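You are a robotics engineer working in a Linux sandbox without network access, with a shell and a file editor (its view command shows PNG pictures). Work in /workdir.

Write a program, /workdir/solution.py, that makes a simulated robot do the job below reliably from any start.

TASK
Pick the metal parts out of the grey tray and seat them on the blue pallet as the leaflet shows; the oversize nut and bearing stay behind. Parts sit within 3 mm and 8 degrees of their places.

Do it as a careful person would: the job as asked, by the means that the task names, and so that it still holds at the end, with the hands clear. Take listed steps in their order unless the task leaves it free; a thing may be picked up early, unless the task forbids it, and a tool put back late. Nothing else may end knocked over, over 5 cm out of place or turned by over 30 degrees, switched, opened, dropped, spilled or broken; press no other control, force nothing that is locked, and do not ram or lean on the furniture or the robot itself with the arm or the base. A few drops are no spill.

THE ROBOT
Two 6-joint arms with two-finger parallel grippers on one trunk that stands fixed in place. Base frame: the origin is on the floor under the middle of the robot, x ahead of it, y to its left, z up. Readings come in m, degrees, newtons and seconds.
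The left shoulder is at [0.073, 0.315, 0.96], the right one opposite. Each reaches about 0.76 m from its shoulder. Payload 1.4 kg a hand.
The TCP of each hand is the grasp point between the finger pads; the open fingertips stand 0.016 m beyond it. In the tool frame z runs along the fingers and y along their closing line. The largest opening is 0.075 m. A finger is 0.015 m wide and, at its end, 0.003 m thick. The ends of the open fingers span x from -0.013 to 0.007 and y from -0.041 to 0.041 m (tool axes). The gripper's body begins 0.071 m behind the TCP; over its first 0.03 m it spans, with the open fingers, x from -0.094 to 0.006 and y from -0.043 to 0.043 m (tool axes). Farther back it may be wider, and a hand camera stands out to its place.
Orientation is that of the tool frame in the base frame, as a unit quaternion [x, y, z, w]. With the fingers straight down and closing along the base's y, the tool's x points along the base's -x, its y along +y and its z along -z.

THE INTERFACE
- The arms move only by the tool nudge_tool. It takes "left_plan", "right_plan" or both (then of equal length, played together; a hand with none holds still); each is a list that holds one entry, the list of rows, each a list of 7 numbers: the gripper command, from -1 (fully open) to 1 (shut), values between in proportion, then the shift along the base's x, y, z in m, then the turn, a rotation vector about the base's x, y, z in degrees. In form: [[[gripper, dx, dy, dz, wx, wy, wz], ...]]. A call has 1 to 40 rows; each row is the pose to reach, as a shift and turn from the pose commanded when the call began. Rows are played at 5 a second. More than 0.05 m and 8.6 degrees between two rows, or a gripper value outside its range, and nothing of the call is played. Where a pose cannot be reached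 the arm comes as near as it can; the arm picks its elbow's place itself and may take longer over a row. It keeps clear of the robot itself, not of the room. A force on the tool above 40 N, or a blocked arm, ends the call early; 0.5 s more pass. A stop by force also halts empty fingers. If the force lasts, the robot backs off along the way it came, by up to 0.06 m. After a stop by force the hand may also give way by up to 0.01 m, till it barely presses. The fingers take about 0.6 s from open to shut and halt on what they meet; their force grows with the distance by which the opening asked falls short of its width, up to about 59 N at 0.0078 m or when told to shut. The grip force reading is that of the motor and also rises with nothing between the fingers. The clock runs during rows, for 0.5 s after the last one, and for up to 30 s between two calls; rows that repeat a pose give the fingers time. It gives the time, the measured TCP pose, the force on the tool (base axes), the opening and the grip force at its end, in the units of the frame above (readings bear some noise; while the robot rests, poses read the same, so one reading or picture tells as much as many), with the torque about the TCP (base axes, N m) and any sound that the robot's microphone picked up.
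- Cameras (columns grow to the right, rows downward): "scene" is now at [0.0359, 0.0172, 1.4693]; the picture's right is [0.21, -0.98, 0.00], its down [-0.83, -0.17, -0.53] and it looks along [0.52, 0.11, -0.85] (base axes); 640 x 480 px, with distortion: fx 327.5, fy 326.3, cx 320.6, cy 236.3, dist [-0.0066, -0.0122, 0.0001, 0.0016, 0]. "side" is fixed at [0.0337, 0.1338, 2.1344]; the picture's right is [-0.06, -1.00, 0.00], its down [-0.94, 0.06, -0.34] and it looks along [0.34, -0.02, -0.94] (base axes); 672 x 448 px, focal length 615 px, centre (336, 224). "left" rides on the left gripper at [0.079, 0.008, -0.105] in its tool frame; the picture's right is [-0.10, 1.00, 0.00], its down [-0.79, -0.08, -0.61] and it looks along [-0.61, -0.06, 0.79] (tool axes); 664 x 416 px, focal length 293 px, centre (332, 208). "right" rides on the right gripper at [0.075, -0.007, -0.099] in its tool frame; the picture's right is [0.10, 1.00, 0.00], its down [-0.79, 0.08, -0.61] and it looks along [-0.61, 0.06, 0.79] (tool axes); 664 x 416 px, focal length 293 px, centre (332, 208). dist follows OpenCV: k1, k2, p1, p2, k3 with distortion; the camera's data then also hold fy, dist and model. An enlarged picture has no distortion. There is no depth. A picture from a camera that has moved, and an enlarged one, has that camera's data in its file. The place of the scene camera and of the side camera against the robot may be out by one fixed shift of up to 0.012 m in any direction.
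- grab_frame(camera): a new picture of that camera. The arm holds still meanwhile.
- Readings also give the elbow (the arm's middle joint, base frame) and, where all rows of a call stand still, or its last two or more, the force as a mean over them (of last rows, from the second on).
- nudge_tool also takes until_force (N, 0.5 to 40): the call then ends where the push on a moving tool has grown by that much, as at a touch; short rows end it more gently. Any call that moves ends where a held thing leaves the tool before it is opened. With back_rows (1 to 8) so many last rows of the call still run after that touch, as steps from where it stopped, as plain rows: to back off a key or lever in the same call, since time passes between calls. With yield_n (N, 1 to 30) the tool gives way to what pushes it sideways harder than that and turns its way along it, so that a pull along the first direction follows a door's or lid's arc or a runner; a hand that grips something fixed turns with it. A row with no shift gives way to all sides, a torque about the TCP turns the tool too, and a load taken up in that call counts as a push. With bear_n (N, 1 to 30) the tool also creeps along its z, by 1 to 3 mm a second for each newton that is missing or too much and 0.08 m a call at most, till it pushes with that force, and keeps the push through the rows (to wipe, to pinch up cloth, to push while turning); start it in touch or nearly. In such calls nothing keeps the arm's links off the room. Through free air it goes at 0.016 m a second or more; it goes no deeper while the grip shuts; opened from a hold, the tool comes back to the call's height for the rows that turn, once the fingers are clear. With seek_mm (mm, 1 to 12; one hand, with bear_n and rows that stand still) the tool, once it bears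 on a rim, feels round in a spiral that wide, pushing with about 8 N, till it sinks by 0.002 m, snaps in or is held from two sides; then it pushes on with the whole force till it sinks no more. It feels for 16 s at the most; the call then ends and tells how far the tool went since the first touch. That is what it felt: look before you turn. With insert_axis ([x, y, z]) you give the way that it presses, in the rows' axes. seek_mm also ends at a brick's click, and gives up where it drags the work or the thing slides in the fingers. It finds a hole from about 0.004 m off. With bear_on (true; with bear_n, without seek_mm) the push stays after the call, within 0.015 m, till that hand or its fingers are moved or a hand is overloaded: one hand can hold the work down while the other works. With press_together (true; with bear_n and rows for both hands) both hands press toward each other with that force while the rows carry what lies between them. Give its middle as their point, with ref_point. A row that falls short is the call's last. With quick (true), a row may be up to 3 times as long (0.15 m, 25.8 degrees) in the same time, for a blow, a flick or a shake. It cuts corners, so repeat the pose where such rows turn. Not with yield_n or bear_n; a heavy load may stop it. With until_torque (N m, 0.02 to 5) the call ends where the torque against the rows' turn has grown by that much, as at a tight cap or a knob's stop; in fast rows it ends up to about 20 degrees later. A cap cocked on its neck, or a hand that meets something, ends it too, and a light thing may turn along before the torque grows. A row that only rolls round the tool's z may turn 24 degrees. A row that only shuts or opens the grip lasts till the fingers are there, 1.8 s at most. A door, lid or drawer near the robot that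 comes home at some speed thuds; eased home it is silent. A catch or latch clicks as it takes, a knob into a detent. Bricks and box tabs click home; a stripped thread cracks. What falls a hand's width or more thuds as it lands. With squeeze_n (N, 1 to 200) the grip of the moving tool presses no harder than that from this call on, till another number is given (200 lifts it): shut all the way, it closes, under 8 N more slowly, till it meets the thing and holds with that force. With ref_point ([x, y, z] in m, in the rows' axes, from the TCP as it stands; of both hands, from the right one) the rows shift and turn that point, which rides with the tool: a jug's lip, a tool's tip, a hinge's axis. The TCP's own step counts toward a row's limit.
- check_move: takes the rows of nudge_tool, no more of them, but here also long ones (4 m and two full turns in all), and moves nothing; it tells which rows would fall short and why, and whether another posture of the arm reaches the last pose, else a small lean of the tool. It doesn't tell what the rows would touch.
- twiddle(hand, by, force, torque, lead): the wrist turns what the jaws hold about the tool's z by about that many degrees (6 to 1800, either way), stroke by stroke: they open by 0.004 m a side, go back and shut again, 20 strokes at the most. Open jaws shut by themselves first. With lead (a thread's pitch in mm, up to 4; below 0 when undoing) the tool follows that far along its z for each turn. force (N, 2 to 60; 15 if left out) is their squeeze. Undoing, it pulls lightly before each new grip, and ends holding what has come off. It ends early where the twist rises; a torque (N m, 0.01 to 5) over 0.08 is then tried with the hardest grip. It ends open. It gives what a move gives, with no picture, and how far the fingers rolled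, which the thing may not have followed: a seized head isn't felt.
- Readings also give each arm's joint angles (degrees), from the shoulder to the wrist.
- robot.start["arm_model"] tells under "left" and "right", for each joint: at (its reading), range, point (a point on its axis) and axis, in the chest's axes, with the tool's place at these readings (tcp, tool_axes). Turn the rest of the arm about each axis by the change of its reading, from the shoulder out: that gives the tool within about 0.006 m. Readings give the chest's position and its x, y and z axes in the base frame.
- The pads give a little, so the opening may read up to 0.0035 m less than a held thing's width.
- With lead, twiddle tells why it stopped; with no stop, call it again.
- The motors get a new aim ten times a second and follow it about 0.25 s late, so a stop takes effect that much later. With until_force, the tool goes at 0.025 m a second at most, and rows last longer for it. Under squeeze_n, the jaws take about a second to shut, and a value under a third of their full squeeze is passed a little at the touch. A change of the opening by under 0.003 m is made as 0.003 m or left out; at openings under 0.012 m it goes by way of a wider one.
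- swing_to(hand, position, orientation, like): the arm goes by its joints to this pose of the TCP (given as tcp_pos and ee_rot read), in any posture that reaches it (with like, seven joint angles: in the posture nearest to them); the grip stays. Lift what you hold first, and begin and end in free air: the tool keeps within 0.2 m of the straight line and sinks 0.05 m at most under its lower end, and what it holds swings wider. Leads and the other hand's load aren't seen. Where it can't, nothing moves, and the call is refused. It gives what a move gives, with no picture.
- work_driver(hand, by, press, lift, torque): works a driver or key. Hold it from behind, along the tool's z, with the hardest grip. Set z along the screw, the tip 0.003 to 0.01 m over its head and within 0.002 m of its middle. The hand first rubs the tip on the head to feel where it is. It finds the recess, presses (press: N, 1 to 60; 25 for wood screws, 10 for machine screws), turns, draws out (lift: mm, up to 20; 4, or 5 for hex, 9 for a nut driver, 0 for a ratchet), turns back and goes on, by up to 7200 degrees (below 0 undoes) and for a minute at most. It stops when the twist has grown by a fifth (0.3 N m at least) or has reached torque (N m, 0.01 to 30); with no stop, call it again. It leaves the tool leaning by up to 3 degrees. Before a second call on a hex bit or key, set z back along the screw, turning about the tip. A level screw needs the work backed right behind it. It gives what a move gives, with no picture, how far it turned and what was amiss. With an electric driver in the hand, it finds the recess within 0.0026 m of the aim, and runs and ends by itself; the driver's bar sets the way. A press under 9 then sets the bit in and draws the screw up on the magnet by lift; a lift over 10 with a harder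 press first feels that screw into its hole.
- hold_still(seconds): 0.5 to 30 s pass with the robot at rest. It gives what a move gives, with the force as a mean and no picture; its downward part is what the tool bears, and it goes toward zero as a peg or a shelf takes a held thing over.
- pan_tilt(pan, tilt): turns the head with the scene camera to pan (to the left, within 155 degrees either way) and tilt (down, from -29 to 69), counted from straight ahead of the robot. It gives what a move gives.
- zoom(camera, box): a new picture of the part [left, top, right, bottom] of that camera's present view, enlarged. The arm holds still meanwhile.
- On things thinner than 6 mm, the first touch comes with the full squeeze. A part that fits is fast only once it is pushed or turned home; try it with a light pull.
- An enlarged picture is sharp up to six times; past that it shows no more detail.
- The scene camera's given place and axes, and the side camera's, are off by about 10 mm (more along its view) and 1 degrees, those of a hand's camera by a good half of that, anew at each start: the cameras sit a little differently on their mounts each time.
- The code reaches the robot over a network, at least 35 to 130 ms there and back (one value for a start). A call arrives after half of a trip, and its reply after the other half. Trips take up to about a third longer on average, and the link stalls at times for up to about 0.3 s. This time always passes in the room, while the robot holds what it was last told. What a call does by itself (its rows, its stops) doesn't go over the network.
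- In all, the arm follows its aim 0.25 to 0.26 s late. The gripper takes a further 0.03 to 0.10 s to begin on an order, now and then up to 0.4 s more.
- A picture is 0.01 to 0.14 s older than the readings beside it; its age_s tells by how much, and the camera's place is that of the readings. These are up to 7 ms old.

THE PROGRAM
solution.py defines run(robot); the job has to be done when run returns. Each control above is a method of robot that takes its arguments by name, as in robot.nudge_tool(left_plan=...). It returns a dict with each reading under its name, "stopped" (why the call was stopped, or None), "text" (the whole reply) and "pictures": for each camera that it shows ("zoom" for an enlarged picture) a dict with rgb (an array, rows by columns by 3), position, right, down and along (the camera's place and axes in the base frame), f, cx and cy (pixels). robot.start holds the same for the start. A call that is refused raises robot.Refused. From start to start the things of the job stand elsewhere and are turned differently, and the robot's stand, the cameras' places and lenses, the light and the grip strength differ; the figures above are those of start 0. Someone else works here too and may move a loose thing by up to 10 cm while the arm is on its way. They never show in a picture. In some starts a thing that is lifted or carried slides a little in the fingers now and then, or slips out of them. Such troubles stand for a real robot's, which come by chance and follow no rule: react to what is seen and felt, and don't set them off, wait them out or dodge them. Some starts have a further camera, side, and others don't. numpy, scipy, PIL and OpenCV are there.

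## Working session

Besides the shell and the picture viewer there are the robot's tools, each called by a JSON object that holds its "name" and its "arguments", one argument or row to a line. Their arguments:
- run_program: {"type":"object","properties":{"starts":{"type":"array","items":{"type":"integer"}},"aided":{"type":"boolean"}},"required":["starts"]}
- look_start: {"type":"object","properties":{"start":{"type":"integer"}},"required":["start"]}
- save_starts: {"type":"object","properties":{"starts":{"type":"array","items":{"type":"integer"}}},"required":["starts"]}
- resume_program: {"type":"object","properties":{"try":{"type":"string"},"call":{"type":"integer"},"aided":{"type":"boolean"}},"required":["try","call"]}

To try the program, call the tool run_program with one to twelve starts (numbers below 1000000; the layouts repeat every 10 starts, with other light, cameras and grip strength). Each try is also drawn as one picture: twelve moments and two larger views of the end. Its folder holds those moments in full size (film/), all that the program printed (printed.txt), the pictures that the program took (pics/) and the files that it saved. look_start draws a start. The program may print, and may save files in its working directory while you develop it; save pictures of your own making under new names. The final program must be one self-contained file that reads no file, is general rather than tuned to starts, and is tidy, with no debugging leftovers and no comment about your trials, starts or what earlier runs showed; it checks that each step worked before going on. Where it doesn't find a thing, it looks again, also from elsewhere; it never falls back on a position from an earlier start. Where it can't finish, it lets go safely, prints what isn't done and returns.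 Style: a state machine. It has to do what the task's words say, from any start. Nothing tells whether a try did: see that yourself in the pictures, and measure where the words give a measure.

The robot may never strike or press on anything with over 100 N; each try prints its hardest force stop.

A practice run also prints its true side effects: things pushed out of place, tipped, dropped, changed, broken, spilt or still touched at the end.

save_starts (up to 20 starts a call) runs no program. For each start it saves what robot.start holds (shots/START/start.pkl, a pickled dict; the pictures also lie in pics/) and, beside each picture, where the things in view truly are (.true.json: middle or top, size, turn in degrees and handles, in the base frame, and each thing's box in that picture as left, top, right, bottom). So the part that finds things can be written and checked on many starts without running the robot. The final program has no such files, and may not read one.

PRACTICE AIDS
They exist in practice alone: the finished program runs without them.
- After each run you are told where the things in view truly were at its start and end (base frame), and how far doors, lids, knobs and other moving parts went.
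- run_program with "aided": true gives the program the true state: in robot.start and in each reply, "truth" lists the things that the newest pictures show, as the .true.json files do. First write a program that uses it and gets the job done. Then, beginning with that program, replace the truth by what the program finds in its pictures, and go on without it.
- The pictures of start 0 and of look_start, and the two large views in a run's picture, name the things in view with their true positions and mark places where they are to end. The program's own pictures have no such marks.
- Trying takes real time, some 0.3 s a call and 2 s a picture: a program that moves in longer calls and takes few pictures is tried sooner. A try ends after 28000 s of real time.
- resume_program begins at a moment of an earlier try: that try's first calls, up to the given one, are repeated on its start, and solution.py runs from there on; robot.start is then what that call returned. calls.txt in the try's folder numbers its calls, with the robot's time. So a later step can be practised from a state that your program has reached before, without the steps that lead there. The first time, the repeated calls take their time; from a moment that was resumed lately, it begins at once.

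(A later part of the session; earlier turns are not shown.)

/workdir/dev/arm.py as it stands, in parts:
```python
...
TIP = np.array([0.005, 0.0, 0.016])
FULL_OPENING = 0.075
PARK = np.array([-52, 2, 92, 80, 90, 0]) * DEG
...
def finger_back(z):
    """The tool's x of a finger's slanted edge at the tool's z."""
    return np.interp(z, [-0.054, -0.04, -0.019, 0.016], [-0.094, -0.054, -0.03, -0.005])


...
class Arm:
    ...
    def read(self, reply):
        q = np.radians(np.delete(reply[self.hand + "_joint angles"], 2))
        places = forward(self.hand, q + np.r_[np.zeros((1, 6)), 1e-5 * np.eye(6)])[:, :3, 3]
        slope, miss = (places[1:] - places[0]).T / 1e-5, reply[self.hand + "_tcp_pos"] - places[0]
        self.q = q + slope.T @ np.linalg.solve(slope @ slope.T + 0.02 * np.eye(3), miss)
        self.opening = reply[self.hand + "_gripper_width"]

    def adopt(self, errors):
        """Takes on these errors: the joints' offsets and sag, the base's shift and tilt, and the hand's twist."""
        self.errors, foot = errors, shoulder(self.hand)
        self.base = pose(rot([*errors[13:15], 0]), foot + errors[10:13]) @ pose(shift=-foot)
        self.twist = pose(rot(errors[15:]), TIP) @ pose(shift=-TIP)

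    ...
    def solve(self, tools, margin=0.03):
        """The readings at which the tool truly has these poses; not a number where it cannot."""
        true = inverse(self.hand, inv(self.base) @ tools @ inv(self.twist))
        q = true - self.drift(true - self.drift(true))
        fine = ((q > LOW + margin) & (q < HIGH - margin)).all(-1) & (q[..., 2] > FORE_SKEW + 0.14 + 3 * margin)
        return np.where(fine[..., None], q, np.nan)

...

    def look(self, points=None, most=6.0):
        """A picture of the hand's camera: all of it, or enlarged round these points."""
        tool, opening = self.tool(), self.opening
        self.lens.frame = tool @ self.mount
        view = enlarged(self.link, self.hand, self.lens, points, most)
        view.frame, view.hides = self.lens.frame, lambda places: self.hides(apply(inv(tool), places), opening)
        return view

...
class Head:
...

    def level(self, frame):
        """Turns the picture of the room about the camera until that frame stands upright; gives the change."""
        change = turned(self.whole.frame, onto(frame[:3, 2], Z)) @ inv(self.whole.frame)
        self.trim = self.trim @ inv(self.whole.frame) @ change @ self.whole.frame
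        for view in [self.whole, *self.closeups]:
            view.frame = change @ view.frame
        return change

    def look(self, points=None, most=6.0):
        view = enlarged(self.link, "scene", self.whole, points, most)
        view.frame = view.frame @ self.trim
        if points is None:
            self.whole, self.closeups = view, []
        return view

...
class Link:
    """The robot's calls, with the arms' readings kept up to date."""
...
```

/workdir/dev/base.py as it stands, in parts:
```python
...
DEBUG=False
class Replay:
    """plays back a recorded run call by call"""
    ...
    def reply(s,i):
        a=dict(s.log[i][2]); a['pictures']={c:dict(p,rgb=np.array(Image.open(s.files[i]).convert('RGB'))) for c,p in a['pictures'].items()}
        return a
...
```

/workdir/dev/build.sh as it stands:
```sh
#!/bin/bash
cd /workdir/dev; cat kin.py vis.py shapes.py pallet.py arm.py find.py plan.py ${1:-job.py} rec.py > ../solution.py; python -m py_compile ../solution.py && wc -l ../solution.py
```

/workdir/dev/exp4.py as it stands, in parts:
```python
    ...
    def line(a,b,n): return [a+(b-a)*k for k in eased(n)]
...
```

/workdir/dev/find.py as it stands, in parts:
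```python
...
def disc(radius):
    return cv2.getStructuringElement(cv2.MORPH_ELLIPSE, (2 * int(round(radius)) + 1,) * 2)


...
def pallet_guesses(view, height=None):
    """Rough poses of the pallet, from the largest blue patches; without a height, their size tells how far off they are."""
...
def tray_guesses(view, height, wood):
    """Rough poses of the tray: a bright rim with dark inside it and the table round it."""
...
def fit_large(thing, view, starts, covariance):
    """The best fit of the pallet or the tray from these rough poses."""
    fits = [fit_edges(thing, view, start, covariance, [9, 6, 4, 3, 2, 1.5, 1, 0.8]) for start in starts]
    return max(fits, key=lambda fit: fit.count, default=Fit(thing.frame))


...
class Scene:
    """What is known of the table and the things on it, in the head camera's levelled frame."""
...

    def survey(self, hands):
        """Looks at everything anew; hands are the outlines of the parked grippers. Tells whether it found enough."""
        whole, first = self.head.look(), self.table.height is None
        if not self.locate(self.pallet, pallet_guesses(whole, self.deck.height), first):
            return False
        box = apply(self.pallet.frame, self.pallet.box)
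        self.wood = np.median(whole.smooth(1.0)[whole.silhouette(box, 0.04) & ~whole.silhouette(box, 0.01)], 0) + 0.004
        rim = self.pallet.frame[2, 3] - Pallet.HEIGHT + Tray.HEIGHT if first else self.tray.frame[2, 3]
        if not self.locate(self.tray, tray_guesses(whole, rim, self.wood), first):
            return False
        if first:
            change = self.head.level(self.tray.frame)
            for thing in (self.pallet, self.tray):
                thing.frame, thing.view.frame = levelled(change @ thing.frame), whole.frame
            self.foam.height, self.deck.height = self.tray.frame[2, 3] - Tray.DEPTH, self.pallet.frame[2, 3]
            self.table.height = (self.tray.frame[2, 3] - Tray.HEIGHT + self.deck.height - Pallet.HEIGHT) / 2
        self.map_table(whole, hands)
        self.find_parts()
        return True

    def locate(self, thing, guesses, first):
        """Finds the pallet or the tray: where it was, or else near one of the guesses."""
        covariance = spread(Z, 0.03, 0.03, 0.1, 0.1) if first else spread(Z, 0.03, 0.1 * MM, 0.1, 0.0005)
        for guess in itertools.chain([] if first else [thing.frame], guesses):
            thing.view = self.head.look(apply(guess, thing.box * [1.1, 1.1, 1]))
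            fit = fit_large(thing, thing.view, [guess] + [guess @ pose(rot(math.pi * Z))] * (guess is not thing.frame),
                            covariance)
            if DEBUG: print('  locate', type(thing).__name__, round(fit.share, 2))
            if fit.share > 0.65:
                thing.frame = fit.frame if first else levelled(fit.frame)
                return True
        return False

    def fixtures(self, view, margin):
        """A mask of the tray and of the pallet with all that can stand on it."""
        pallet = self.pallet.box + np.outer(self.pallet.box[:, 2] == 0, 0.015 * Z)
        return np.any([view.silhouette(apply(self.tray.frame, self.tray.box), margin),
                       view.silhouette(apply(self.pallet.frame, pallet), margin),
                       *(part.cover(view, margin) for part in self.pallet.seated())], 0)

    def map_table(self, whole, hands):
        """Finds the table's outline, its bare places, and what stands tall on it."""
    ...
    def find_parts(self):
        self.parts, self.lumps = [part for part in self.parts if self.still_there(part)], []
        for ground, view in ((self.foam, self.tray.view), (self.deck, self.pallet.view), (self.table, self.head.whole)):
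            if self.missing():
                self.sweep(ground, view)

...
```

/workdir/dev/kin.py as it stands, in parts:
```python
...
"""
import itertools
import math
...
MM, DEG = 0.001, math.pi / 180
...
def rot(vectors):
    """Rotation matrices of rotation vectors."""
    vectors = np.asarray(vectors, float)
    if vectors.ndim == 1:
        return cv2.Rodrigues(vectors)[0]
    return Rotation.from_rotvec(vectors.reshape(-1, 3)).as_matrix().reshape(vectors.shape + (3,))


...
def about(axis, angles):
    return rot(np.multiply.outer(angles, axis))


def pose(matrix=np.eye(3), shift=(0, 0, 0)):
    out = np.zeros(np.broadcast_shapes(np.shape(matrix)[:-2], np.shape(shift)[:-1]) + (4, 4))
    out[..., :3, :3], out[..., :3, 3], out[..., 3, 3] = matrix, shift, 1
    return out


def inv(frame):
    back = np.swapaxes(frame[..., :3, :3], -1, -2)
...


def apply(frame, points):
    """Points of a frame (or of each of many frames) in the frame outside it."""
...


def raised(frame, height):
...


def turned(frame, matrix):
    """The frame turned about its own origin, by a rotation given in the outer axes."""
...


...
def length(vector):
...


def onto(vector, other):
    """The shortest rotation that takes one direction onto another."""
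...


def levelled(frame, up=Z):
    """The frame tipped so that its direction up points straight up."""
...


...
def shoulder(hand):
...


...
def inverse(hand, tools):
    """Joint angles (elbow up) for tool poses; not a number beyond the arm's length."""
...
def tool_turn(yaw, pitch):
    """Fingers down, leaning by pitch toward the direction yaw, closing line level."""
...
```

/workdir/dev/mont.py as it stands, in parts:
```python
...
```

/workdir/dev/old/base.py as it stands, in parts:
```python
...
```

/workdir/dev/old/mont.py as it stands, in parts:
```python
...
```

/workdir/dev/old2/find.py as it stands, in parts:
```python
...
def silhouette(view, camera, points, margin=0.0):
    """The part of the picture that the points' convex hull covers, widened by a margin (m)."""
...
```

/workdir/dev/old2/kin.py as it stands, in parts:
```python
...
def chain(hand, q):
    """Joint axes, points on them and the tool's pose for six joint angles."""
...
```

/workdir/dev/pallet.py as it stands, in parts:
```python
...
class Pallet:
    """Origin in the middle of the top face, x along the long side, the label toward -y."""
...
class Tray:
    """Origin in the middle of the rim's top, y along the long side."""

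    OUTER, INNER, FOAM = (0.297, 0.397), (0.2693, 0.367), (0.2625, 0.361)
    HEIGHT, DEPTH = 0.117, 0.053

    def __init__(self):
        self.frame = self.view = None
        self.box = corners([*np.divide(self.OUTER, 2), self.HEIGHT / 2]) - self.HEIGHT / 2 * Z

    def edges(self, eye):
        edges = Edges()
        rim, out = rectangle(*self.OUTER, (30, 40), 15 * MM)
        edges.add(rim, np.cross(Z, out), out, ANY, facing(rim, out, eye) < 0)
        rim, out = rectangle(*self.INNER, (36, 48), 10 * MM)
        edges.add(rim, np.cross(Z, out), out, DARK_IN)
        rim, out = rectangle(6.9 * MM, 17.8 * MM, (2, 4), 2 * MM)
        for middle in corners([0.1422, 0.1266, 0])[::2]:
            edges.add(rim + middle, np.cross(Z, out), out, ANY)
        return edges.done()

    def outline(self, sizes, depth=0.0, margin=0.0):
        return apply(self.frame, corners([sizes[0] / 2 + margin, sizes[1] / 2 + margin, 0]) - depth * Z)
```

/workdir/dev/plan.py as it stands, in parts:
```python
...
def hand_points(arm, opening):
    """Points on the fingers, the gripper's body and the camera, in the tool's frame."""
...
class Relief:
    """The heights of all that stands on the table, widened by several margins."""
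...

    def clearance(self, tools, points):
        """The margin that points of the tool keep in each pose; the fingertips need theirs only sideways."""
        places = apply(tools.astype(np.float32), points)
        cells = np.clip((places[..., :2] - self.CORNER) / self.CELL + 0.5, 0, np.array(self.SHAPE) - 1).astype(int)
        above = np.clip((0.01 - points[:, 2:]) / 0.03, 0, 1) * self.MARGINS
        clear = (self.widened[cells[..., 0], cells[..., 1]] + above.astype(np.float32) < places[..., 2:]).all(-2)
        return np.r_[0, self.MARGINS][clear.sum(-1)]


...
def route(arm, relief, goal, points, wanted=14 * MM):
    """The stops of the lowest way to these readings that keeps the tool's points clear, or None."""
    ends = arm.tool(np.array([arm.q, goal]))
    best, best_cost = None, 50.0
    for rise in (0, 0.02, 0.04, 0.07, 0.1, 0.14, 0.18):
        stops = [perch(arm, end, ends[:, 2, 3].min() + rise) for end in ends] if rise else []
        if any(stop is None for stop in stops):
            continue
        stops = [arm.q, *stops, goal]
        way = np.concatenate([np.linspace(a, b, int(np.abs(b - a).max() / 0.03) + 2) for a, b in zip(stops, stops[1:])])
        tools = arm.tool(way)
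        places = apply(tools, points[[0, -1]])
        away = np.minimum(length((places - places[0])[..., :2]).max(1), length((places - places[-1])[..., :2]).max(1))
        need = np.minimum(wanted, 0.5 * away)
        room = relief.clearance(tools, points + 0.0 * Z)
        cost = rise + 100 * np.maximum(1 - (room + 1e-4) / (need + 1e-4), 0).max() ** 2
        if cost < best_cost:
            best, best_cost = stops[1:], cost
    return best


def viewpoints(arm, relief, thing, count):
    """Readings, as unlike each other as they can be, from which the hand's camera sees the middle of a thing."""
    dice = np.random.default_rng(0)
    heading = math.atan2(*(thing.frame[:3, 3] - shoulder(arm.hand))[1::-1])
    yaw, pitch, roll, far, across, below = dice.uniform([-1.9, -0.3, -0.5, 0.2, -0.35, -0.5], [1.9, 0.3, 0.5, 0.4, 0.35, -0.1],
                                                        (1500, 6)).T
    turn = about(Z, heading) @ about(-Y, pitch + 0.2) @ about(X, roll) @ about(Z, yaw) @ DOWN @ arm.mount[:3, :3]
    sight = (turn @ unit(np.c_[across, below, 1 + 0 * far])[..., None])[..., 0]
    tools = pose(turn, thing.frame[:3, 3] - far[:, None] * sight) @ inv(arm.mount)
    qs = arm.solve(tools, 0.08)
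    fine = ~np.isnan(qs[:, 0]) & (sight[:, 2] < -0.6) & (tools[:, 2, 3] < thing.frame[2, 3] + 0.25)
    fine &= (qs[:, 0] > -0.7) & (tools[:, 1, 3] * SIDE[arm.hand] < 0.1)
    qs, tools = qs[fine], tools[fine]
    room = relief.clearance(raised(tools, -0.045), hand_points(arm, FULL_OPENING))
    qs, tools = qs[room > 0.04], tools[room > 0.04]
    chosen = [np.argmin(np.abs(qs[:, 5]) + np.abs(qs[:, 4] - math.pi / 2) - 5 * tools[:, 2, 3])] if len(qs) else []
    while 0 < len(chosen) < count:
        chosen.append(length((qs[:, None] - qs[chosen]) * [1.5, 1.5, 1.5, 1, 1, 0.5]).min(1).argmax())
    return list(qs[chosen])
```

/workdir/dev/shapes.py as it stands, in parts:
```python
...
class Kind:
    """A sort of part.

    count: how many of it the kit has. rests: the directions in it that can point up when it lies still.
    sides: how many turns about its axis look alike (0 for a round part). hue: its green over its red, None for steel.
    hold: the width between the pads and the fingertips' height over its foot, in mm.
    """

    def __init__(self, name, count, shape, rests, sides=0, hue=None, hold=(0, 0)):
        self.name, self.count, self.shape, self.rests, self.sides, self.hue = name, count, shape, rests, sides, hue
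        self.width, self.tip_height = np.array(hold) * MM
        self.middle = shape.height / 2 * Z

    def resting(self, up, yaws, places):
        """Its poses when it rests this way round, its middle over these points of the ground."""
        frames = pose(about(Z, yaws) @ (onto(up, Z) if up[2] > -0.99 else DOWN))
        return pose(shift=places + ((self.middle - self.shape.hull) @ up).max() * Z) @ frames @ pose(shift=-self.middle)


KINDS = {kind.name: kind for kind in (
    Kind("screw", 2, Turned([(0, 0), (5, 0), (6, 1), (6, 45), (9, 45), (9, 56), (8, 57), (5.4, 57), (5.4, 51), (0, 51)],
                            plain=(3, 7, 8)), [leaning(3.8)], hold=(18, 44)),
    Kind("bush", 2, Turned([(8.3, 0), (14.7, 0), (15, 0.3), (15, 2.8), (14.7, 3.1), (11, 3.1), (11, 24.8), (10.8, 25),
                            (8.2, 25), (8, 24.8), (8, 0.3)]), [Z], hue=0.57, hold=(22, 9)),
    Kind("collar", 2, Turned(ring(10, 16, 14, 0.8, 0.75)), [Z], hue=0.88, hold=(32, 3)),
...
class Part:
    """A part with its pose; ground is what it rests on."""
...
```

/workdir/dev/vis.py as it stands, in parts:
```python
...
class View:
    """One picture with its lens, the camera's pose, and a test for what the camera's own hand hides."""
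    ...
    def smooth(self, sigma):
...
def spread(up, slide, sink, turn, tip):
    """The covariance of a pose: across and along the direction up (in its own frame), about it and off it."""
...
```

```bash
cd /workdir/dev; export OMP_NUM_THREADS=1; python - <<'EOF'
s=open('pallet.py').read()
s=s.replace("(0.297, 0.397), (0.2693, 0.367), (0.2625, 0.361)","(0.298, 0.398), (0.2701, 0.3681), (0.2633, 0.3621)").replace("[0.1422, 0.1266, 0]","[0.1426, 0.127, 0]")
open('pallet.py','w').write(s)
s=open('find.py').read()
a=s.index('    def survey(self'); b=s.index('    def fixtures(')
s=s[:a]+'''    def survey(self, hands):
        """Looks at everything anew; hands are the outlines of the parked grippers. Tells whether it found enough."""
        whole = self.head.look()
        if self.wood is None and not self.find_level(whole):
            return False
        if not (self.locate(self.pallet, pallet_guesses(whole, self.deck.height))
                and self.locate(self.tray, tray_guesses(whole, self.table.height + Tray.HEIGHT, self.wood))):
            return False
        self.map_table(whole, hands)
        self.find_parts()
        return True

    def find_level(self, whole):
        """Levels the head camera by the tray's rim, and learns the table's height and colour."""
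        for pallet in pallet_guesses(whole):
            box = apply(pallet, self.pallet.box)
            wood = np.median(whole.smooth(1.0)[whole.silhouette(box, 0.04) & ~whole.silhouette(box, 0.01)], 0) + 0.004
            for guess in tray_guesses(whole, pallet[2, 3] - Pallet.HEIGHT + Tray.HEIGHT, wood):
                view = self.head.look(apply(guess, self.tray.box * [1.1, 1.1, 1]))
                fit = fit_large(self.tray, view, [guess], spread(Z, 0.03, 0.03, 0.1, 0.1))
                if fit.share > 0.8:
                    self.wood, self.tray.frame = wood, self.head.level(fit.frame)
                    self.table.height = self.tray.frame[2, 3] - Tray.HEIGHT
                    self.foam.height, self.deck.height = self.tray.frame[2, 3] - Tray.DEPTH, self.table.height + Pallet.HEIGHT
                    return True
        return False

    def locate(self, thing, guesses):
        """Finds the pallet or the tray: where it was, or else near one of the guesses."""
        for guess in itertools.chain([] if thing.frame is None else [thing.frame], guesses):
            thing.view = self.head.look(apply(guess, thing.box * [1.1, 1.1, 1]))
            starts = [guess] if guess is thing.frame else [guess, guess @ pose(rot(math.pi * Z))]
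            fit = fit_large(thing, thing.view, starts, spread(Z, 0.03, 0.02 * MM, 0.1, 0.0002))
            if DEBUG: print('  locate', type(thing).__name__, round(fit.share, 2))
            if fit.share > 0.65:
                thing.frame = raised(levelled(fit.frame), guess[2, 3] - fit.frame[2, 3])
                return True
        return False

'''+s[b:]
open('find.py','w').write(s)
s=open('arm.py').read()
a=s.index('    def level(self'); b=s.index('    def look(self, points=None, most=6.0):\n        view = enl')
s=s[:a]+'''    def level(self, frame):
        """Turns the picture of the room about the camera until that frame stands upright; gives the frame."""
        before = self.whole.frame
        self.whole.frame = turned(before, onto(frame[:3, 2], Z))
        self.trim = self.trim @ inv(before) @ self.whole.frame
        return self.whole.frame @ inv(before) @ frame

'''+s[b:]
open('arm.py','w').write(s)
s=open('shapes.py').read()
s=s.replace('''    hold: the width between the pads and the fingertips' height over its foot, in mm.
    """

    def __init__(self, name, count, shape, rests, sides=0, hue=None, hold=(0, 0)):
        self.name, self.count, self.shape, self.rests, self.sides, self.hue = name, count, shape, rests, sides, hue
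        self.width, self.tip_height = np.array(hold) * MM
        self.middle = shape.height / 2 * Z
''','''    holds: for each way to take it, the closing line's turn from its y (degrees), the width between the pads and the
    fingertips' height over its foot (mm).
    """

    def __init__(self, name, count, shape, rests, sides=0, hue=None, holds=()):
        self.name, self.count, self.shape, self.rests = name, count, shape, rests
        self.sides, self.hue, self.holds = sides, hue, holds
        self.middle = shape.height / 2 * Z
        self.turns = pose(about(Z, np.linspace(0, 2 * math.pi, sides or 24, endpoint=False)))
''')
import re
s=re.sub(r"hold=\(([\d.]+), ([\d.]+)\)",r"holds=[(0, \1, \2)]",s)
s=s.replace("holds=[(0, 20, 4.5)]","holds=[(0, 20, 4.5), (90, 56, 4.5)]")
open('shapes.py','w').write(s)
EOF
cat >> plan.py <<'EOF'


# ---------------------------------------------------------------- choosing grips and places

PAD = np.array([-0.0005, 0.0, 0.011])
GAP, LIFT = 6 * MM, 0.03


class Grip:
    """The tool's pose in a part's frame, the width between the pads, and a cost for being less sure than the best."""

    def __init__(self, frame, width, cost=0.0):
        self.frame, self.width, self.cost = frame, width, cost
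        self.opening = min(width + 2 * GAP, FULL_OPENING)


def grips(kind):
    """The ways to take a part: the pads on its axis, the tool pitched about their closing line."""
    pitches = [0, 12, 22, 32] + ([40, 45, 50, 55, 65, 78, 90, 102, 115] if kind.name == "screw" else [])
    ends = np.array([[0.007, 0, TIP[2]], [finger_back(TIP[2]), 0, TIP[2]]]) - PAD
    for rank_, (turn, width, tip_height) in enumerate(kind.holds):
        for pitch in sorted({side * value for value in pitches for side in (-1, 1)}):
            axes = tool_turn(0, pitch * DEG)
            tips, side = ends @ axes.T, np.sign(pitch)
            back = max(0, (side * tips[:, 0]).max() + 2 * MM - width * MM / 2) if abs(pitch) > 35 else 0
            pad = np.array([-side * back, 0, tip_height * MM - tips[:, 2].min()])
            yield Grip(pose(rot(turn * DEG * Z)) @ pose(axes, pad - axes @ PAD), width * MM, 3.0 * rank_)


class Move:
    """An arm's pose for taking a part or for putting it down, with the part's pose and the cost of all that follows."""

    def __init__(self, cost=math.inf, arm=None, grip=None, frame=None, seat=None):
        self.cost, self.arm, self.grip, self.frame, self.seat = cost, arm, grip, frame, seat


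class Planner:
    """Finds the easiest way to bring one part to its seat: at once, or by way of a bare place that both arms reach."""

    def __init__(self, arms, scene, part, seat, dice=None):
        self.arms, self.scene, self.part, self.seat, self.dice = arms, scene, part, seat, dice
        self.relief = Relief(scene, (part, seat))
        self.grips = list(grips(part.kind))

    def efforts(self, arm, grip, frames):
        """For each pose of the part, the least effort of holding it there, and the look-alike pose that it takes."""
        frames = frames[:, None] @ self.part.kind.turns
        tools = frames @ grip.frame
        costs = np.full(tools.shape[:2], math.inf)
        index = np.nonzero((tools[..., 2, 2] < -0.5) & (np.abs(tools[..., 2, 1]) < 0.15))
        q = arm.solve(np.stack([tools[index], raised(tools[index], LIFT)]), 0.05)
        fine = ~np.isnan(q).any((0, 2))
        index, q = tuple(column[fine] for column in index), q[1, fine]
        room = self.relief.clearance(tools[index], hand_points(arm, grip.opening))
        strain = ((q[:, 4] - math.pi / 2) / 1.2) ** 2 + (q[:, 5] / 2.4) ** 4 + 2 * np.maximum(0.8 - q[:, 2], 0)
        costs[index] = (np.where(room > 0, np.interp(room / MM, [2, 4, 6, 10, 14], [10, 3, 1.2, 0.3, 0]), math.inf)
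                        + strain + 6 * (1 + tools[index][:, 2, 2]))
        if self.dice:
            costs += self.dice.uniform(0, 1.5) + self.dice.uniform(0, 1.0, costs.shape)
        return costs.min(1), frames[np.arange(len(frames)), costs.argmin(1)]

    def seating(self, arm, grip):
        costs, frames = self.efforts(arm, grip, (self.scene.pallet.frame @ self.seat.frame)[None])
        return Move(costs[0], arm, grip, frames[0], self.seat)

    @functools.cached_property
    def spots(self):
        """Poses of the part on bare places, each with the cost of bringing it from there to its seat."""
        kind, relief = self.part.kind, self.relief
        free = cv2.erode(relief.bare, disc((max(kind.shape.radius, kind.shape.height / 2) + 0.022) / relief.CELL)) > 0
        free &= relief.widened[..., -2] < relief.heights + MM
        free &= np.max([length(relief.places - shoulder(arm.hand)[:2]) for arm in self.arms], 0) < 0.62
        places = np.dstack([relief.places, relief.heights])[::12, ::12][free[::12, ::12]]
        up = kind.rests[0]
        yaws = np.arange(0, 360 if up[2] < 0.9 else 360 / (kind.sides or 24), 15) * DEG
        frames = kind.resting(up, yaws, places[:, None]).reshape(-1, 4, 4)
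        costs = np.full(len(frames), math.inf)
        for arm, grip in itertools.product(self.arms, self.grips):
            last = self.seating(arm, grip).cost
            if last < math.inf and len(frames):
                costs = np.minimum(costs, self.efforts(arm, grip, frames)[0] + grip.cost + last)
        best = np.argsort(costs)[:200]
        best = best[costs[best] < math.inf]
        return frames[best], costs[best] + 3

    def placing(self, arm, grip):
        """Where the part goes next when this arm holds it so."""
        direct = self.seating(arm, grip)
        if direct.cost < 4 or not len(self.spots[0]):
            return direct
        costs, frames = self.efforts(arm, grip, self.spots[0])
        best = (costs + self.spots[1]).argmin()
        return min(direct, Move(costs[best] + self.spots[1][best], arm, grip, frames[best]), key=lambda move: move.cost)

    def taking(self):
        """Which arm takes the part, and how."""
        moves = []
        for arm, grip in itertools.product(self.arms, self.grips):
            costs, frames = self.efforts(arm, grip, self.part.frame[None])
            moves.append(Move(costs[0] + grip.cost, arm, grip, frames[0]))
        best = Move()
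        for move in sorted(moves, key=lambda move: move.cost):
            if move.cost < best.cost:
                move.cost += self.placing(move.arm, move.grip).cost
                best = min(best, move, key=lambda move: move.cost)
        return best
EOF
sed -i 's/^import itertools/import functools\nimport itertools/' kin.py
cat >> base.py <<'EOF'
def restored(s):
    """scene and calibrated arms from run 014"""
    r=Replay(f'/workdir/runs/014_start{s}'); link=Link(r); scene=Scene(link.head); n=r.notes[-1]
    _,scene.pallet.frame,scene.tray.frame,parts,scene.bare,scene.tall,C,cal=n
    link.head.whole=View(r.reply(13)['pictures']['scene']); link.head.whole.frame=C
    scene.table.height=scene.tray.frame[2,3]-.117; scene.foam.height=scene.tray.frame[2,3]-.053; scene.pallet.frame[2,3]=scene.deck.height=scene.table.height+.025
    scene.parts=[Part(KINDS[k],f,scene.foam) for k,f in parts]
    for a,(e,m) in zip(link.arms,cal): a.adopt(e); a.mount=m; a.q=PARK
    return link,scene
EOF
cat > t10.py <<'EOF'
exec(open('base.py').read())
def say(m):
    if m.cost==math.inf: return 'NONE'
    T=m.frame@m.grip.frame; q=m.arm.solve(T)
    return '%s%.1f a%d t%d j6=%d%s'%(m.arm.hand[0].upper(),m.cost,math.degrees(math.acos(-m.grip.frame[2,2])),math.copysign(math.degrees(math.acos(min(1,-T[2,2]))),-T[2,0]),q[5]/DEG,'' if m.seat else '@%.2f,%.2f,%.2f'%tuple(m.frame[:3,3]))
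for s in map(int,sys.argv[1:]):
    link,scene=restored(s); print('start',s); t=time.time()
    for seat in scene.pallet.seats:
        out=[]
        part=[p for p in scene.parts if p.kind is seat.kind][0]
        for k in range(3):
            P=Planner(link.arms,scene,part,seat); m=P.taking(); out.append(say(m))
            if m.cost==math.inf: break
            m=P.placing(m.arm,m.grip); out.append('-> '+say(m)+' |')
            part.frame=m.frame
            if m.seat: break
        scene.parts.remove(part); seat.filled=True
        if seat.kind.name in('screw','key') or 'NONE' in out or m.cost>3: print('  ',seat.kind.name,*out)
    print(time.time()-t)
EOF
python t10.py 10 13
```

```text
start 10
   screw L7.0 a90 t-3 j6=107@0.50,0.43,0.83 -> L6.6 a90 t-3 j6=-4@0.38,-0.00,0.76 | R3.6 a54 t-31 j6=-67@0.38,-0.00,0.76 -> R2.6 a54 t55 j6=1 |
   screw L7.0 a90 t-4 j6=-100@0.53,0.16,0.83 -> L6.7 a90 t-3 j6=-4@0.38,-0.00,0.76 | R3.6 a54 t-31 j6=-67@0.38,-0.00,0.76 -> R2.6 a54 t55 j6=-2 |
   key L3.4 a0 t0 j6=33@0.47,0.17,0.82 -> L3.4 a0 t0 j6=23@0.36,0.02,0.76 | R0.4 a0 t0 j6=55@0.36,0.02,0.76 -> R0.3 a0 t0 j6=54 |
   key L4.5 a21 t21 j6=-27@0.59,0.37,0.82 -> L4.1 a21 t21 j6=25@0.36,0.02,0.76 | R0.6 a11 t11 j6=58@0.36,0.02,0.76 -> R0.5 a11 t12 j6=51 |
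4.062480211257935
start 13
   screw NONE
   screw L7.3 a90 t3 j6=-39@0.45,0.18,0.82 -> L7.3 a90 t3 j6=-79@0.46,0.19,0.82 | R4.2 a45 t41 j6=-19@0.46,0.19,0.82 -> R2.3 a45 t-44 j6=-36 |
   key R0.4 a0 t0 j6=21@0.40,-0.08,0.82 -> R0.4 a0 t0 j6=75 |
   key L4.3 a21 t21 j6=-5@0.54,0.10,0.82 -> L3.9 a21 t21 j6=25@0.46,-0.06,0.82 | R0.4 a0 t0 j6=46@0.46,-0.06,0.82 -> R0.4 a0 t0 j6=-83 |
3.2817583084106445
```

```bash
cd /workdir/dev; export OMP_NUM_THREADS=1; python - <<'EOF'
s=open('plan.py').read()
a=s.index('    def efforts(')
s=s[:a]+'''    def efforts(self, arm, grip, frames):
        """For each pose of the part, the least effort of holding it there, and the look-alike pose that it takes."""
        turns = self.part.kind.turns
        rises = (frames[:, 2, :3] @ (turns @ grip.frame)[:, :3, :3]).transpose(1, 0, 2)
        index = np.nonzero((rises[..., 2] < -0.5) & (np.abs(rises[..., 1]) < 0.13))
        tools = frames[index[0]] @ (turns @ grip.frame)[index[1]]
        q = arm.solve(np.stack([tools, raised(tools, LIFT)]), 0.05)
        fine = ~np.isnan(q).any((0, 2))
        index, q, tools = tuple(column[fine] for column in index), q[1, fine], tools[fine]
        room = self.relief.clearance(tools, hand_points(arm, grip.opening))
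        strain = ((q[:, 4] - math.pi / 2) / 1.2) ** 2 + (q[:, 5] / 2.4) ** 4 + 2 * np.maximum(0.8 - q[:, 2], 0)
        costs = np.full(rises.shape[:2], math.inf)
        costs[index] = (np.where(room > 0, np.interp(room / MM, [2, 4, 6, 10, 14], [10, 3, 1.2, 0.3, 0]), math.inf)
                        + strain + 6 * (1 + tools[:, 2, 2]))
        if self.dice:
            costs += self.dice.uniform(0, 1.5) + self.dice.uniform(0, 1.0, costs.shape)
        return costs.min(1), frames @ turns[costs.argmin(1)]

    def seating(self, arm, grip):
        costs, frames = self.efforts(arm, grip, (self.scene.pallet.frame @ self.seat.frame)[None])
        return Move(costs[0], arm, grip, frames[0], self.seat)

    def bare_poses(self, up):
        """Poses of the part, resting this way round, well inside the bare places that the arms reach."""
        kind, relief = self.part.kind, self.relief
        free = cv2.erode(relief.bare, disc(0.02 / relief.CELL)).astype(bool) & (relief.widened[..., 4] < relief.heights + MM)
        places = np.dstack([relief.places, relief.heights])[::12, ::12][free[::12, ::12]]
        reaches = np.array([length(places[:, :2] - shoulder(arm.hand)[:2]) for arm in self.arms])
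        places = places[(reaches.min(0) < 0.55) & (reaches.max(0) < 0.8)]
        yaws = np.arange(0, 360 if abs(up[2]) < 0.9 else 360 / (kind.sides or 24), 20 if abs(up[2]) < 0.9 else 15) * DEG
        frames = kind.resting(up, yaws, places[:, None]).reshape(-1, 4, 4)
        return frames[free[relief.cells(apply(frames, kind.shape.hull[::3]))].all(1)]

    @functools.cached_property
    def spots(self):
        """Poses of the part on bare places, and the cost of bringing it from each to its seat."""
        frames = self.bare_poses(self.part.kind.rests[0])
        holds = list(itertools.product(self.arms, self.grips))
        efforts = np.array([self.efforts(arm, grip, frames)[0] + grip.cost for arm, grip in holds])
        held = np.array([self.seating(arm, grip).cost for arm, grip in holds])
        for _ in range(3):
            lying = (efforts + held[:, None]).min(0) + RELAY
            held = np.minimum(held, (efforts + lying).min(1, initial=math.inf))
        return frames[lying < math.inf], lying[lying < math.inf]

    def placing(self, arm, grip):
        """Where the part goes next when this arm holds it so."""
        direct = self.seating(arm, grip)
        if direct.cost < RELAY + 1 or not len(self.spots[0]):
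            return direct
        frames, onward = self.spots
        costs, frames = self.efforts(arm, grip, frames)
        best = (costs + onward).argmin()
        return min(direct, Move(costs[best] + onward[best], arm, grip, frames[best]), key=lambda move: move.cost)

'''+s[s.index('    def taking('):]
s=s.replace("GAP, LIFT = 6 * MM, 0.03","GAP, LIFT, RELAY = 6 * MM, 0.03, 3.0")
s=s.replace('''    def clearance(self, tools, points):''','''    def cells(self, places):
        cells = np.clip((places[..., :2] - self.CORNER) / self.CELL + 0.5, 0, np.array(self.SHAPE) - 1).astype(int)
        return cells[..., 0], cells[..., 1]

    def clearance(self, tools, points):''')
s=s.replace('''        cells = np.clip((places[..., :2] - self.CORNER) / self.CELL + 0.5, 0, np.array(self.SHAPE) - 1).astype(int)
        above''','''        above''').replace("self.widened[cells[..., 0], cells[..., 1]]","self.widened[self.cells(places)]")
open('plan.py','w').write(s)
EOF
sed -i 's/for k in range(3)/for k in range(4)/; s/if seat.kind.name in(.screw.,.key.) or/if seat.kind.name in("screw",) or/' t10.py; python t10.py 10 12 13 14 15 17 18 19
```

```text
start 10
   screw L7.0 a90 t-3 j6=107@0.50,0.43,0.83 -> L6.6 a90 t-3 j6=-13@0.35,-0.03,0.76 | R3.6 a54 t-31 j6=-52@0.35,-0.03,0.76 -> R2.6 a54 t55 j6=1 |
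   screw L6.9 a90 t-4 j6=-100@0.53,0.16,0.83 -> L6.6 a90 t-3 j6=-13@0.35,-0.03,0.76 | R3.6 a54 t-31 j6=-52@0.35,-0.03,0.76 -> R2.6 a54 t55 j6=-2 |
13.152568578720093
start 12
   screw L6.5 a90 t3 j6=-48@0.48,0.28,0.82 -> L6.5 a90 t3 j6=-57@0.28,0.02,0.75 | R3.4 a40 t46 j6=-2@0.28,0.02,0.75 -> R1.6 a40 t-39 j6=43 |
   screw NONE
23.695034980773926
start 13
   screw R7.0 a102 t15 j6=-21@0.45,-0.09,0.82 -> R6.7 a102 t15 j6=43@0.28,-0.44,0.76 | R3.5 a54 t-31 j6=28@0.28,-0.44,0.76 -> R2.6 a54 t55 j6=-1 |
   screw L7.1 a90 t3 j6=-39@0.45,0.18,0.82 -> L7.1 a90 t3 j6=-55@0.45,0.19,0.82 | R4.0 a40 t46 j6=-46@0.45,0.19,0.82 -> R1.5 a40 t-39 j6=-28 |
14.490090131759644
start 14
   screw L7.6 a78 t8 j6=-94@0.51,0.02,0.81 -> L7.0 a78 t8 j6=3@0.37,-0.18,0.75 | R4.0 a54 t-31 j6=-66@0.37,-0.18,0.75 -> R2.6 a54 t55 j6=-9 |
   screw L7.3 a90 t3 j6=-52@0.54,0.29,0.81 -> L7.0 a90 t3 j6=-94@0.41,-0.12,0.75 | R3.7 a40 t46 j6=8@0.41,-0.12,0.75 -> R1.9 a40 t-39 j6=-82 |
   nut NONE
   nut NONE
8.16898488998413
start 15
   screw L7.0 a90 t3 j6=-58@0.34,0.37,0.83 -> L6.7 a90 t3 j6=-51@0.25,-0.06,0.77 | R3.6 a40 t46 j6=-11@0.25,-0.06,0.77 -> R1.7 a40 t-39 j6=-69 |
   screw L6.7 a90 t-3 j6=-86@0.35,0.10,0.83 -> L6.5 a90 t-3 j6=-69@0.22,-0.17,0.77 | R3.5 a54 t-31 j6=-2@0.22,-0.17,0.77 -> R2.6 a54 t55 j6=8 |
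   bearing NONE
   nut NONE
   nut NONE
15.808722019195557
start 17
   screw L6.5 a90 t3 j6=-41@0.45,0.19,0.82 -> L6.5 a90 t3 j6=-1@0.24,0.45,0.76 | L3.5 a54 t-31 j6=0@0.24,0.45,0.76 -> L2.6 a54 t55 j6=16 |
   screw R7.2 a102 t15 j6=-20@0.44,-0.08,0.82 -> R7.0 a102 t15 j6=0@0.24,-0.45,0.76 | R3.7 a54 t-31 j6=0@0.24,-0.45,0.76 -> R2.9 a54 t55 j6=0 |
17.66938042640686
start 18
   screw L6.8 a90 t3 j6=-54@0.44,0.35,0.82 -> L6.7 a90 t3 j6=-76@0.36,-0.06,0.75 | R3.6 a40 t46 j6=-2@0.36,-0.06,0.75 -> R1.8 a40 t-40 j6=73 |
   screw L6.9 a90 t-3 j6=-88@0.44,0.07,0.82 -> L6.7 a90 t-3 j6=74@0.36,-0.09,0.75 | R3.6 a40 t46 j6=16@0.36,-0.09,0.75 -> R1.7 a40 t-39 j6=57 |
11.174763441085815
start 19
   screw R6.9 a102 t15 j6=-14@0.40,-0.02,0.81 -> R6.7 a102 t15 j6=0@0.27,-0.45,0.74 | R3.4 a54 t-31 j6=0@0.27,-0.45,0.74 -> R2.6 a54 t55 j6=1 |
   screw L7.0 a90 t3 j6=-44@0.42,0.26,0.81 -> L7.0 a90 t3 j6=-89@0.31,-0.14,0.74 | R3.8 a50 t36 j6=17@0.31,-0.14,0.74 -> R2.6 a50 t-49 j6=63 |
   bearing NONE
   nut NONE
   nut NONE
9.194819688796997
```

```bash
cd /workdir/dev; export OMP_NUM_THREADS=1; python - <<'EOF'
s=open('plan.py').read()
s=s.replace('''    def clearance(self, tools, points):
        """The margin that points of the tool keep in each pose; the fingertips need theirs only sideways."""''','''    def clearance(self, tools, points, landing=False):
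        """The margin that points of the tool keep in each pose; when landing, the fingertips need it only sideways."""''')
s=s.replace("above = np.clip((0.01 - points[:, 2:]) / 0.03, 0, 1) * self.MARGINS","above = np.clip((0.01 - points[:, 2:]) / 0.03, 0 if landing else 1, 1) * self.MARGINS")
s=s.replace("room = self.relief.clearance(tools, hand_points(arm, grip.opening))","room = self.relief.clearance(tools, hand_points(arm, grip.opening), landing=True)")
s=s.replace("relief.clearance(tools, points + 0.0 * Z)","relief.clearance(tools, points)")
s=s.replace("relief.clearance(raised(tools, -0.045), hand_points(arm, FULL_OPENING))","relief.clearance(raised(tools, -0.03), hand_points(arm, FULL_OPENING))")
s=s.replace('''        costs, frames = self.efforts(arm, grip, (self.scene.pallet.frame @ self.seat.frame)[None])
        return Move(costs[0], arm, grip, frames[0], self.seat)''','''        costs, frames = self.efforts(arm, grip, raised(self.scene.pallet.frame @ self.seat.frame, [2 * MM]))
        return Move(costs[0], arm, grip, raised(frames[0], -2 * MM), self.seat)''')
open('plan.py','w').write(s)
exec(open('base.py').read())
link,scene=restored(12)
for p in scene.parts:
    if p.kind.name=='screw': print(p.up,p.middle,p.frame[2,3]-scene.foam.height)
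EOF
python t10.py 12 14 15 19
```

```text
[1.   0.   0.06] [0.49 0.26 0.82] 0.005993092696023439
[1.   0.   0.06] [0.49 0.03 0.82] 0.005766028932758238
start 12
   screw L6.5 a90 t3 j6=-48@0.48,0.28,0.82 -> L6.5 a90 t3 j6=-57@0.28,0.02,0.75 | R3.4 a40 t46 j6=-2@0.28,0.02,0.75 -> R1.6 a40 t-39 j6=43 |
   screw NONE
18.105796337127686
start 14
   screw L7.6 a78 t8 j6=-94@0.51,0.02,0.81 -> L7.0 a78 t8 j6=3@0.37,-0.18,0.75 | R3.9 a54 t-31 j6=-66@0.37,-0.18,0.75 -> R2.6 a54 t55 j6=1 |
   screw L7.3 a90 t3 j6=-52@0.54,0.29,0.81 -> L7.0 a90 t3 j6=-94@0.41,-0.12,0.75 | R3.7 a40 t46 j6=8@0.41,-0.12,0.75 -> R1.9 a40 t-39 j6=-82 |
9.309916019439697
start 15
   screw L7.0 a90 t3 j6=-58@0.34,0.37,0.83 -> L6.7 a90 t3 j6=-51@0.25,-0.06,0.77 | R3.6 a40 t46 j6=-11@0.25,-0.06,0.77 -> R1.7 a40 t-39 j6=-69 |
   screw L6.7 a90 t-3 j6=-86@0.35,0.10,0.83 -> L6.5 a90 t-3 j6=-69@0.22,-0.17,0.77 | R3.5 a54 t-31 j6=-2@0.22,-0.17,0.77 -> R2.6 a54 t55 j6=8 |
18.538721799850464
start 19
   screw R6.9 a102 t15 j6=-14@0.40,-0.02,0.81 -> R6.7 a102 t15 j6=0@0.27,-0.45,0.74 | R3.4 a54 t-31 j6=0@0.27,-0.45,0.74 -> R2.6 a54 t55 j6=1 |
   screw L7.0 a90 t3 j6=-44@0.42,0.26,0.81 -> L7.0 a90 t3 j6=-89@0.31,-0.14,0.74 | R3.8 a50 t36 j6=17@0.31,-0.14,0.74 -> R2.6 a50 t-49 j6=63 |
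9.845503330230713
```

```bash
cd /workdir/dev; export OMP_NUM_THREADS=1; cat > t11.py <<'EOF'
exec(open('base.py').read())
for s in (10,12,13,14,15,17,18,19):
    link,scene=restored(s); part=[p for p in scene.parts if p.kind.name=='screw'][0]; print(s)
    for i,other in ((0,0),(1,1),(1,0),(0,1)):
        for k in (0,1): scene.pallet.seats[k].filled=bool(other and k!=i)
        P=Planner(link.arms,scene,part,scene.pallet.seats[i])
        print('  ',i,other,*['%s%d:%.1f'%(a.hand[0],math.degrees(math.asin(-g.frame[2,0])),c) for a in link.arms for g in P.grips if .5<-g.frame[2,2]<.8 and (c:=P.seating(a,g).cost)<99])
EOF
python t11.py
```

```text
10
   0 0 l-50:4.1 l-44:2.4 l-39:2.0 l39:1.4 l44:1.8 l50:2.2 l55:2.7 r-50:5.9 r-44:3.6 r-39:2.3 r39:1.4 r44:1.8 r50:2.1 r55:2.6
   1 1 l39:1.4 l44:1.8 l50:2.2 l55:2.9 r-50:4.2 r-44:2.5 r-39:2.1 r39:1.4 r44:1.8 r50:2.2 r55:2.6
   1 0 l39:1.4 l44:1.8 l50:2.2 l55:2.6 r-50:4.2 r-44:2.5 r-39:2.1 r39:1.4 r44:1.8 r50:2.2 r55:2.6
   0 1 l-50:4.1 l-44:2.4 l-39:2.0 l39:1.4 l44:1.8 l50:2.2 l55:2.7 r-44:5.6 r-39:3.4 r39:1.4 r44:1.8 r50:2.1 r55:2.6
12
   0 0 r-55:2.9 r-50:2.5 r-44:2.0 r-39:1.6 r39:1.4 r44:1.8 r50:2.2 r55:2.6
   1 1 l50:2.2 l55:2.6 r-55:3.4 r-50:2.9 r-44:2.3 r-39:1.8 r39:1.4 r44:1.8 r50:2.2 r55:2.6
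   1 0 l50:2.2 l55:2.6 r-55:3.4 r-50:2.9 r-44:2.0 r-39:1.6 r39:1.4 r44:1.8 r50:2.1 r55:2.6
   0 1 r-55:2.9 r-50:2.5 r-44:2.0 r-39:1.6 r39:1.4 r44:1.8 r50:2.2 r55:2.6
13
   0 0 r-55:3.0 r-50:2.5 r-44:2.0 r-39:1.6 r39:1.4 r44:1.8 r50:2.1 r55:2.6
   1 1 r-55:3.7 r-50:3.2 r-44:2.0 r-39:1.6 r39:1.4 r44:1.8 r50:2.1 r55:2.6
   1 0 r-55:3.2 r-50:2.5 r-44:1.9 r-39:1.6 r39:1.4 r44:1.8 r50:2.1 r55:2.6
   0 1 r-55:3.0 r-50:2.5 r-44:2.0 r-39:1.6 r39:1.4 r44:1.8 r50:2.2 r55:2.7
14
   0 0 r-55:3.7 r-50:3.1 r-44:2.5 r-39:2.1 r39:1.4 r44:1.8 r50:2.1 r55:2.6
   1 1 r-55:3.4 r-50:2.9 r-44:2.3 r-39:1.9 r39:1.4 r44:1.8 r50:2.1 r55:2.6
   1 0 r-55:3.4 r-50:2.9 r-44:2.3 r-39:1.9 r39:1.4 r44:1.8 r50:2.1 r55:2.6
   0 1 r-55:3.7 r-50:3.2 r-44:2.8 r-39:2.4 r39:1.4 r44:1.8 r50:2.1 r55:2.6
15
   0 0 r-55:3.3 r-50:2.8 r-44:2.2 r-39:1.7 r39:1.4 r44:1.8 r50:2.1 r55:2.8
   1 1 r-55:3.1 r-50:2.6 r-44:2.1 r-39:1.7 r39:1.4 r44:1.8 r50:2.1 r55:2.6
   1 0 r-55:3.1 r-50:2.6 r-44:2.1 r-39:1.6 r39:1.4 r44:1.8 r50:2.1 r55:2.6
   0 1 r-55:3.6 r-50:3.1 r-44:2.2 r-39:1.7 r39:1.4 r44:1.8 r50:2.1 r55:2.9
17
   0 0 l39:1.6 l44:1.8 l50:2.2 l55:2.6 r-55:4.6 r-50:3.6 r-44:2.0 r-39:1.6 r39:1.4 r44:1.8 r50:2.1 r55:2.6
   1 1 l50:3.4 l55:2.8 r-50:3.7 r-44:2.0 r-39:1.6 r39:1.4 r44:1.8 r50:2.1 r55:2.6
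   1 0 l50:3.4 l55:2.8 r-50:3.7 r-44:2.0 r-39:1.6 r39:1.4 r44:1.8 r50:2.1 r55:2.6
   0 1 l39:1.6 l44:1.8 l50:2.2 l55:2.6 r-55:4.6 r-50:3.6 r-44:2.1 r-39:1.7 r39:1.4 r44:1.8 r50:2.1 r55:2.6
18
   0 0 r-55:3.3 r-50:2.7 r-44:2.2 r-39:1.8 r39:1.4 r44:1.8 r50:2.1 r55:2.6
   1 1 r-55:3.1 r-50:2.7 r-44:2.2 r-39:1.7 r39:1.4 r44:1.8 r50:2.2 r55:2.6
   1 0 r-55:3.1 r-50:2.7 r-44:2.2 r-39:1.7 r39:1.4 r44:1.8 r50:2.2 r55:2.6
   0 1 r-55:3.3 r-50:2.7 r-44:2.2 r-39:1.8 r39:1.4 r44:1.8 r50:2.1 r55:2.7
19
   0 0 r-55:3.1 r-50:2.6 r-44:2.1 r-39:1.6 r39:1.4 r44:1.8 r50:2.2 r55:2.6
   1 1 r-55:3.1 r-50:2.6 r-44:2.1 r-39:1.7 r39:1.4 r44:1.8 r50:2.2 r55:2.6
   1 0 r-55:2.9 r-50:2.5 r-44:2.0 r-39:1.6 r39:1.4 r44:1.8 r50:2.2 r55:2.6
   0 1 r-55:3.1 r-50:2.6 r-44:2.1 r-39:1.6 r39:1.4 r44:1.8 r50:2.2 r55:2.6
```

```bash
cd /workdir/dev; export OMP_NUM_THREADS=1; python - <<'EOF'
exec(open('base.py').read())
link,scene=restored(12); part=[p for p in scene.parts if p.kind.name=='screw'][1]; P=Planner(link.arms,scene,part,scene.pallet.seats[0])
print(part.frame)
for a in link.arms:
  for g in P.grips:
    for S in part.kind.turns[::12]:
        T=part.frame@S@g.frame
        if T[2,2]<-.9: print(a.hand,round(math.degrees(math.atan2(g.frame[0,2],-g.frame[2,2]))),inverse(a.hand,inv(a.base)@T)/DEG,a.solve(raised(T,.03),.05)[0],P.relief.clearance(T[None],hand_points(a,g.opening),True))
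EOF
```

```text
[[-0.04  0.83  0.55  0.47]
 [-0.05 -0.55  0.83  0.01]
 [ 1.    0.    0.06  0.82]
 [ 0.    0.    0.    1.  ]]
left -102 [ 39.09  69.41  36.48  76.1  105.23 -84.09] nan [0.]
left -90 [ 35.07  66.94  37.92  75.67  93.34 -88.32] nan [0.01]
left -78 [ 30.79  67.35  35.43  78.05  81.38 -92.63] nan [0.01]
left -65 [ 26.15  72.47  25.33  85.48  68.59 -97.78] nan [0.01]
left 65 [17.22   nan   nan   nan 69.37 72.7 ] nan [0.]
left 78 [21.07   nan   nan   nan 81.65 77.55] nan [0.]
left 90 [25.11 69.71 31.25 78.98 93.38 81.71] nan [0.01]
left 102 [ 29.44  66.66  36.61  76.07 105.35  85.9 ] nan [0.01]
right -102 [ 34.61  52.45  70.26  42.95  83.73 158.86] nan [0.]
right -90 [ 36.09  67.35  37.61  71.84  88.23 159.54] nan [0.01]
right -78 [ 37.46    nan    nan    nan  92.24 160.97] nan [0.01]
right -65 [ 38.79    nan    nan    nan  95.93 163.15] nan [0.01]
right 65 [ 40.99    nan    nan    nan  95.15 -14.78] nan [0.]
right 78 [ 40.09    nan    nan    nan  91.86 -16.43] nan [0.]
right 90 [ 39.07    nan    nan    nan  88.4  -17.49] nan [0.01]
right 102 [ 37.87    nan    nan    nan  84.54 -17.97] nan [0.01]
```

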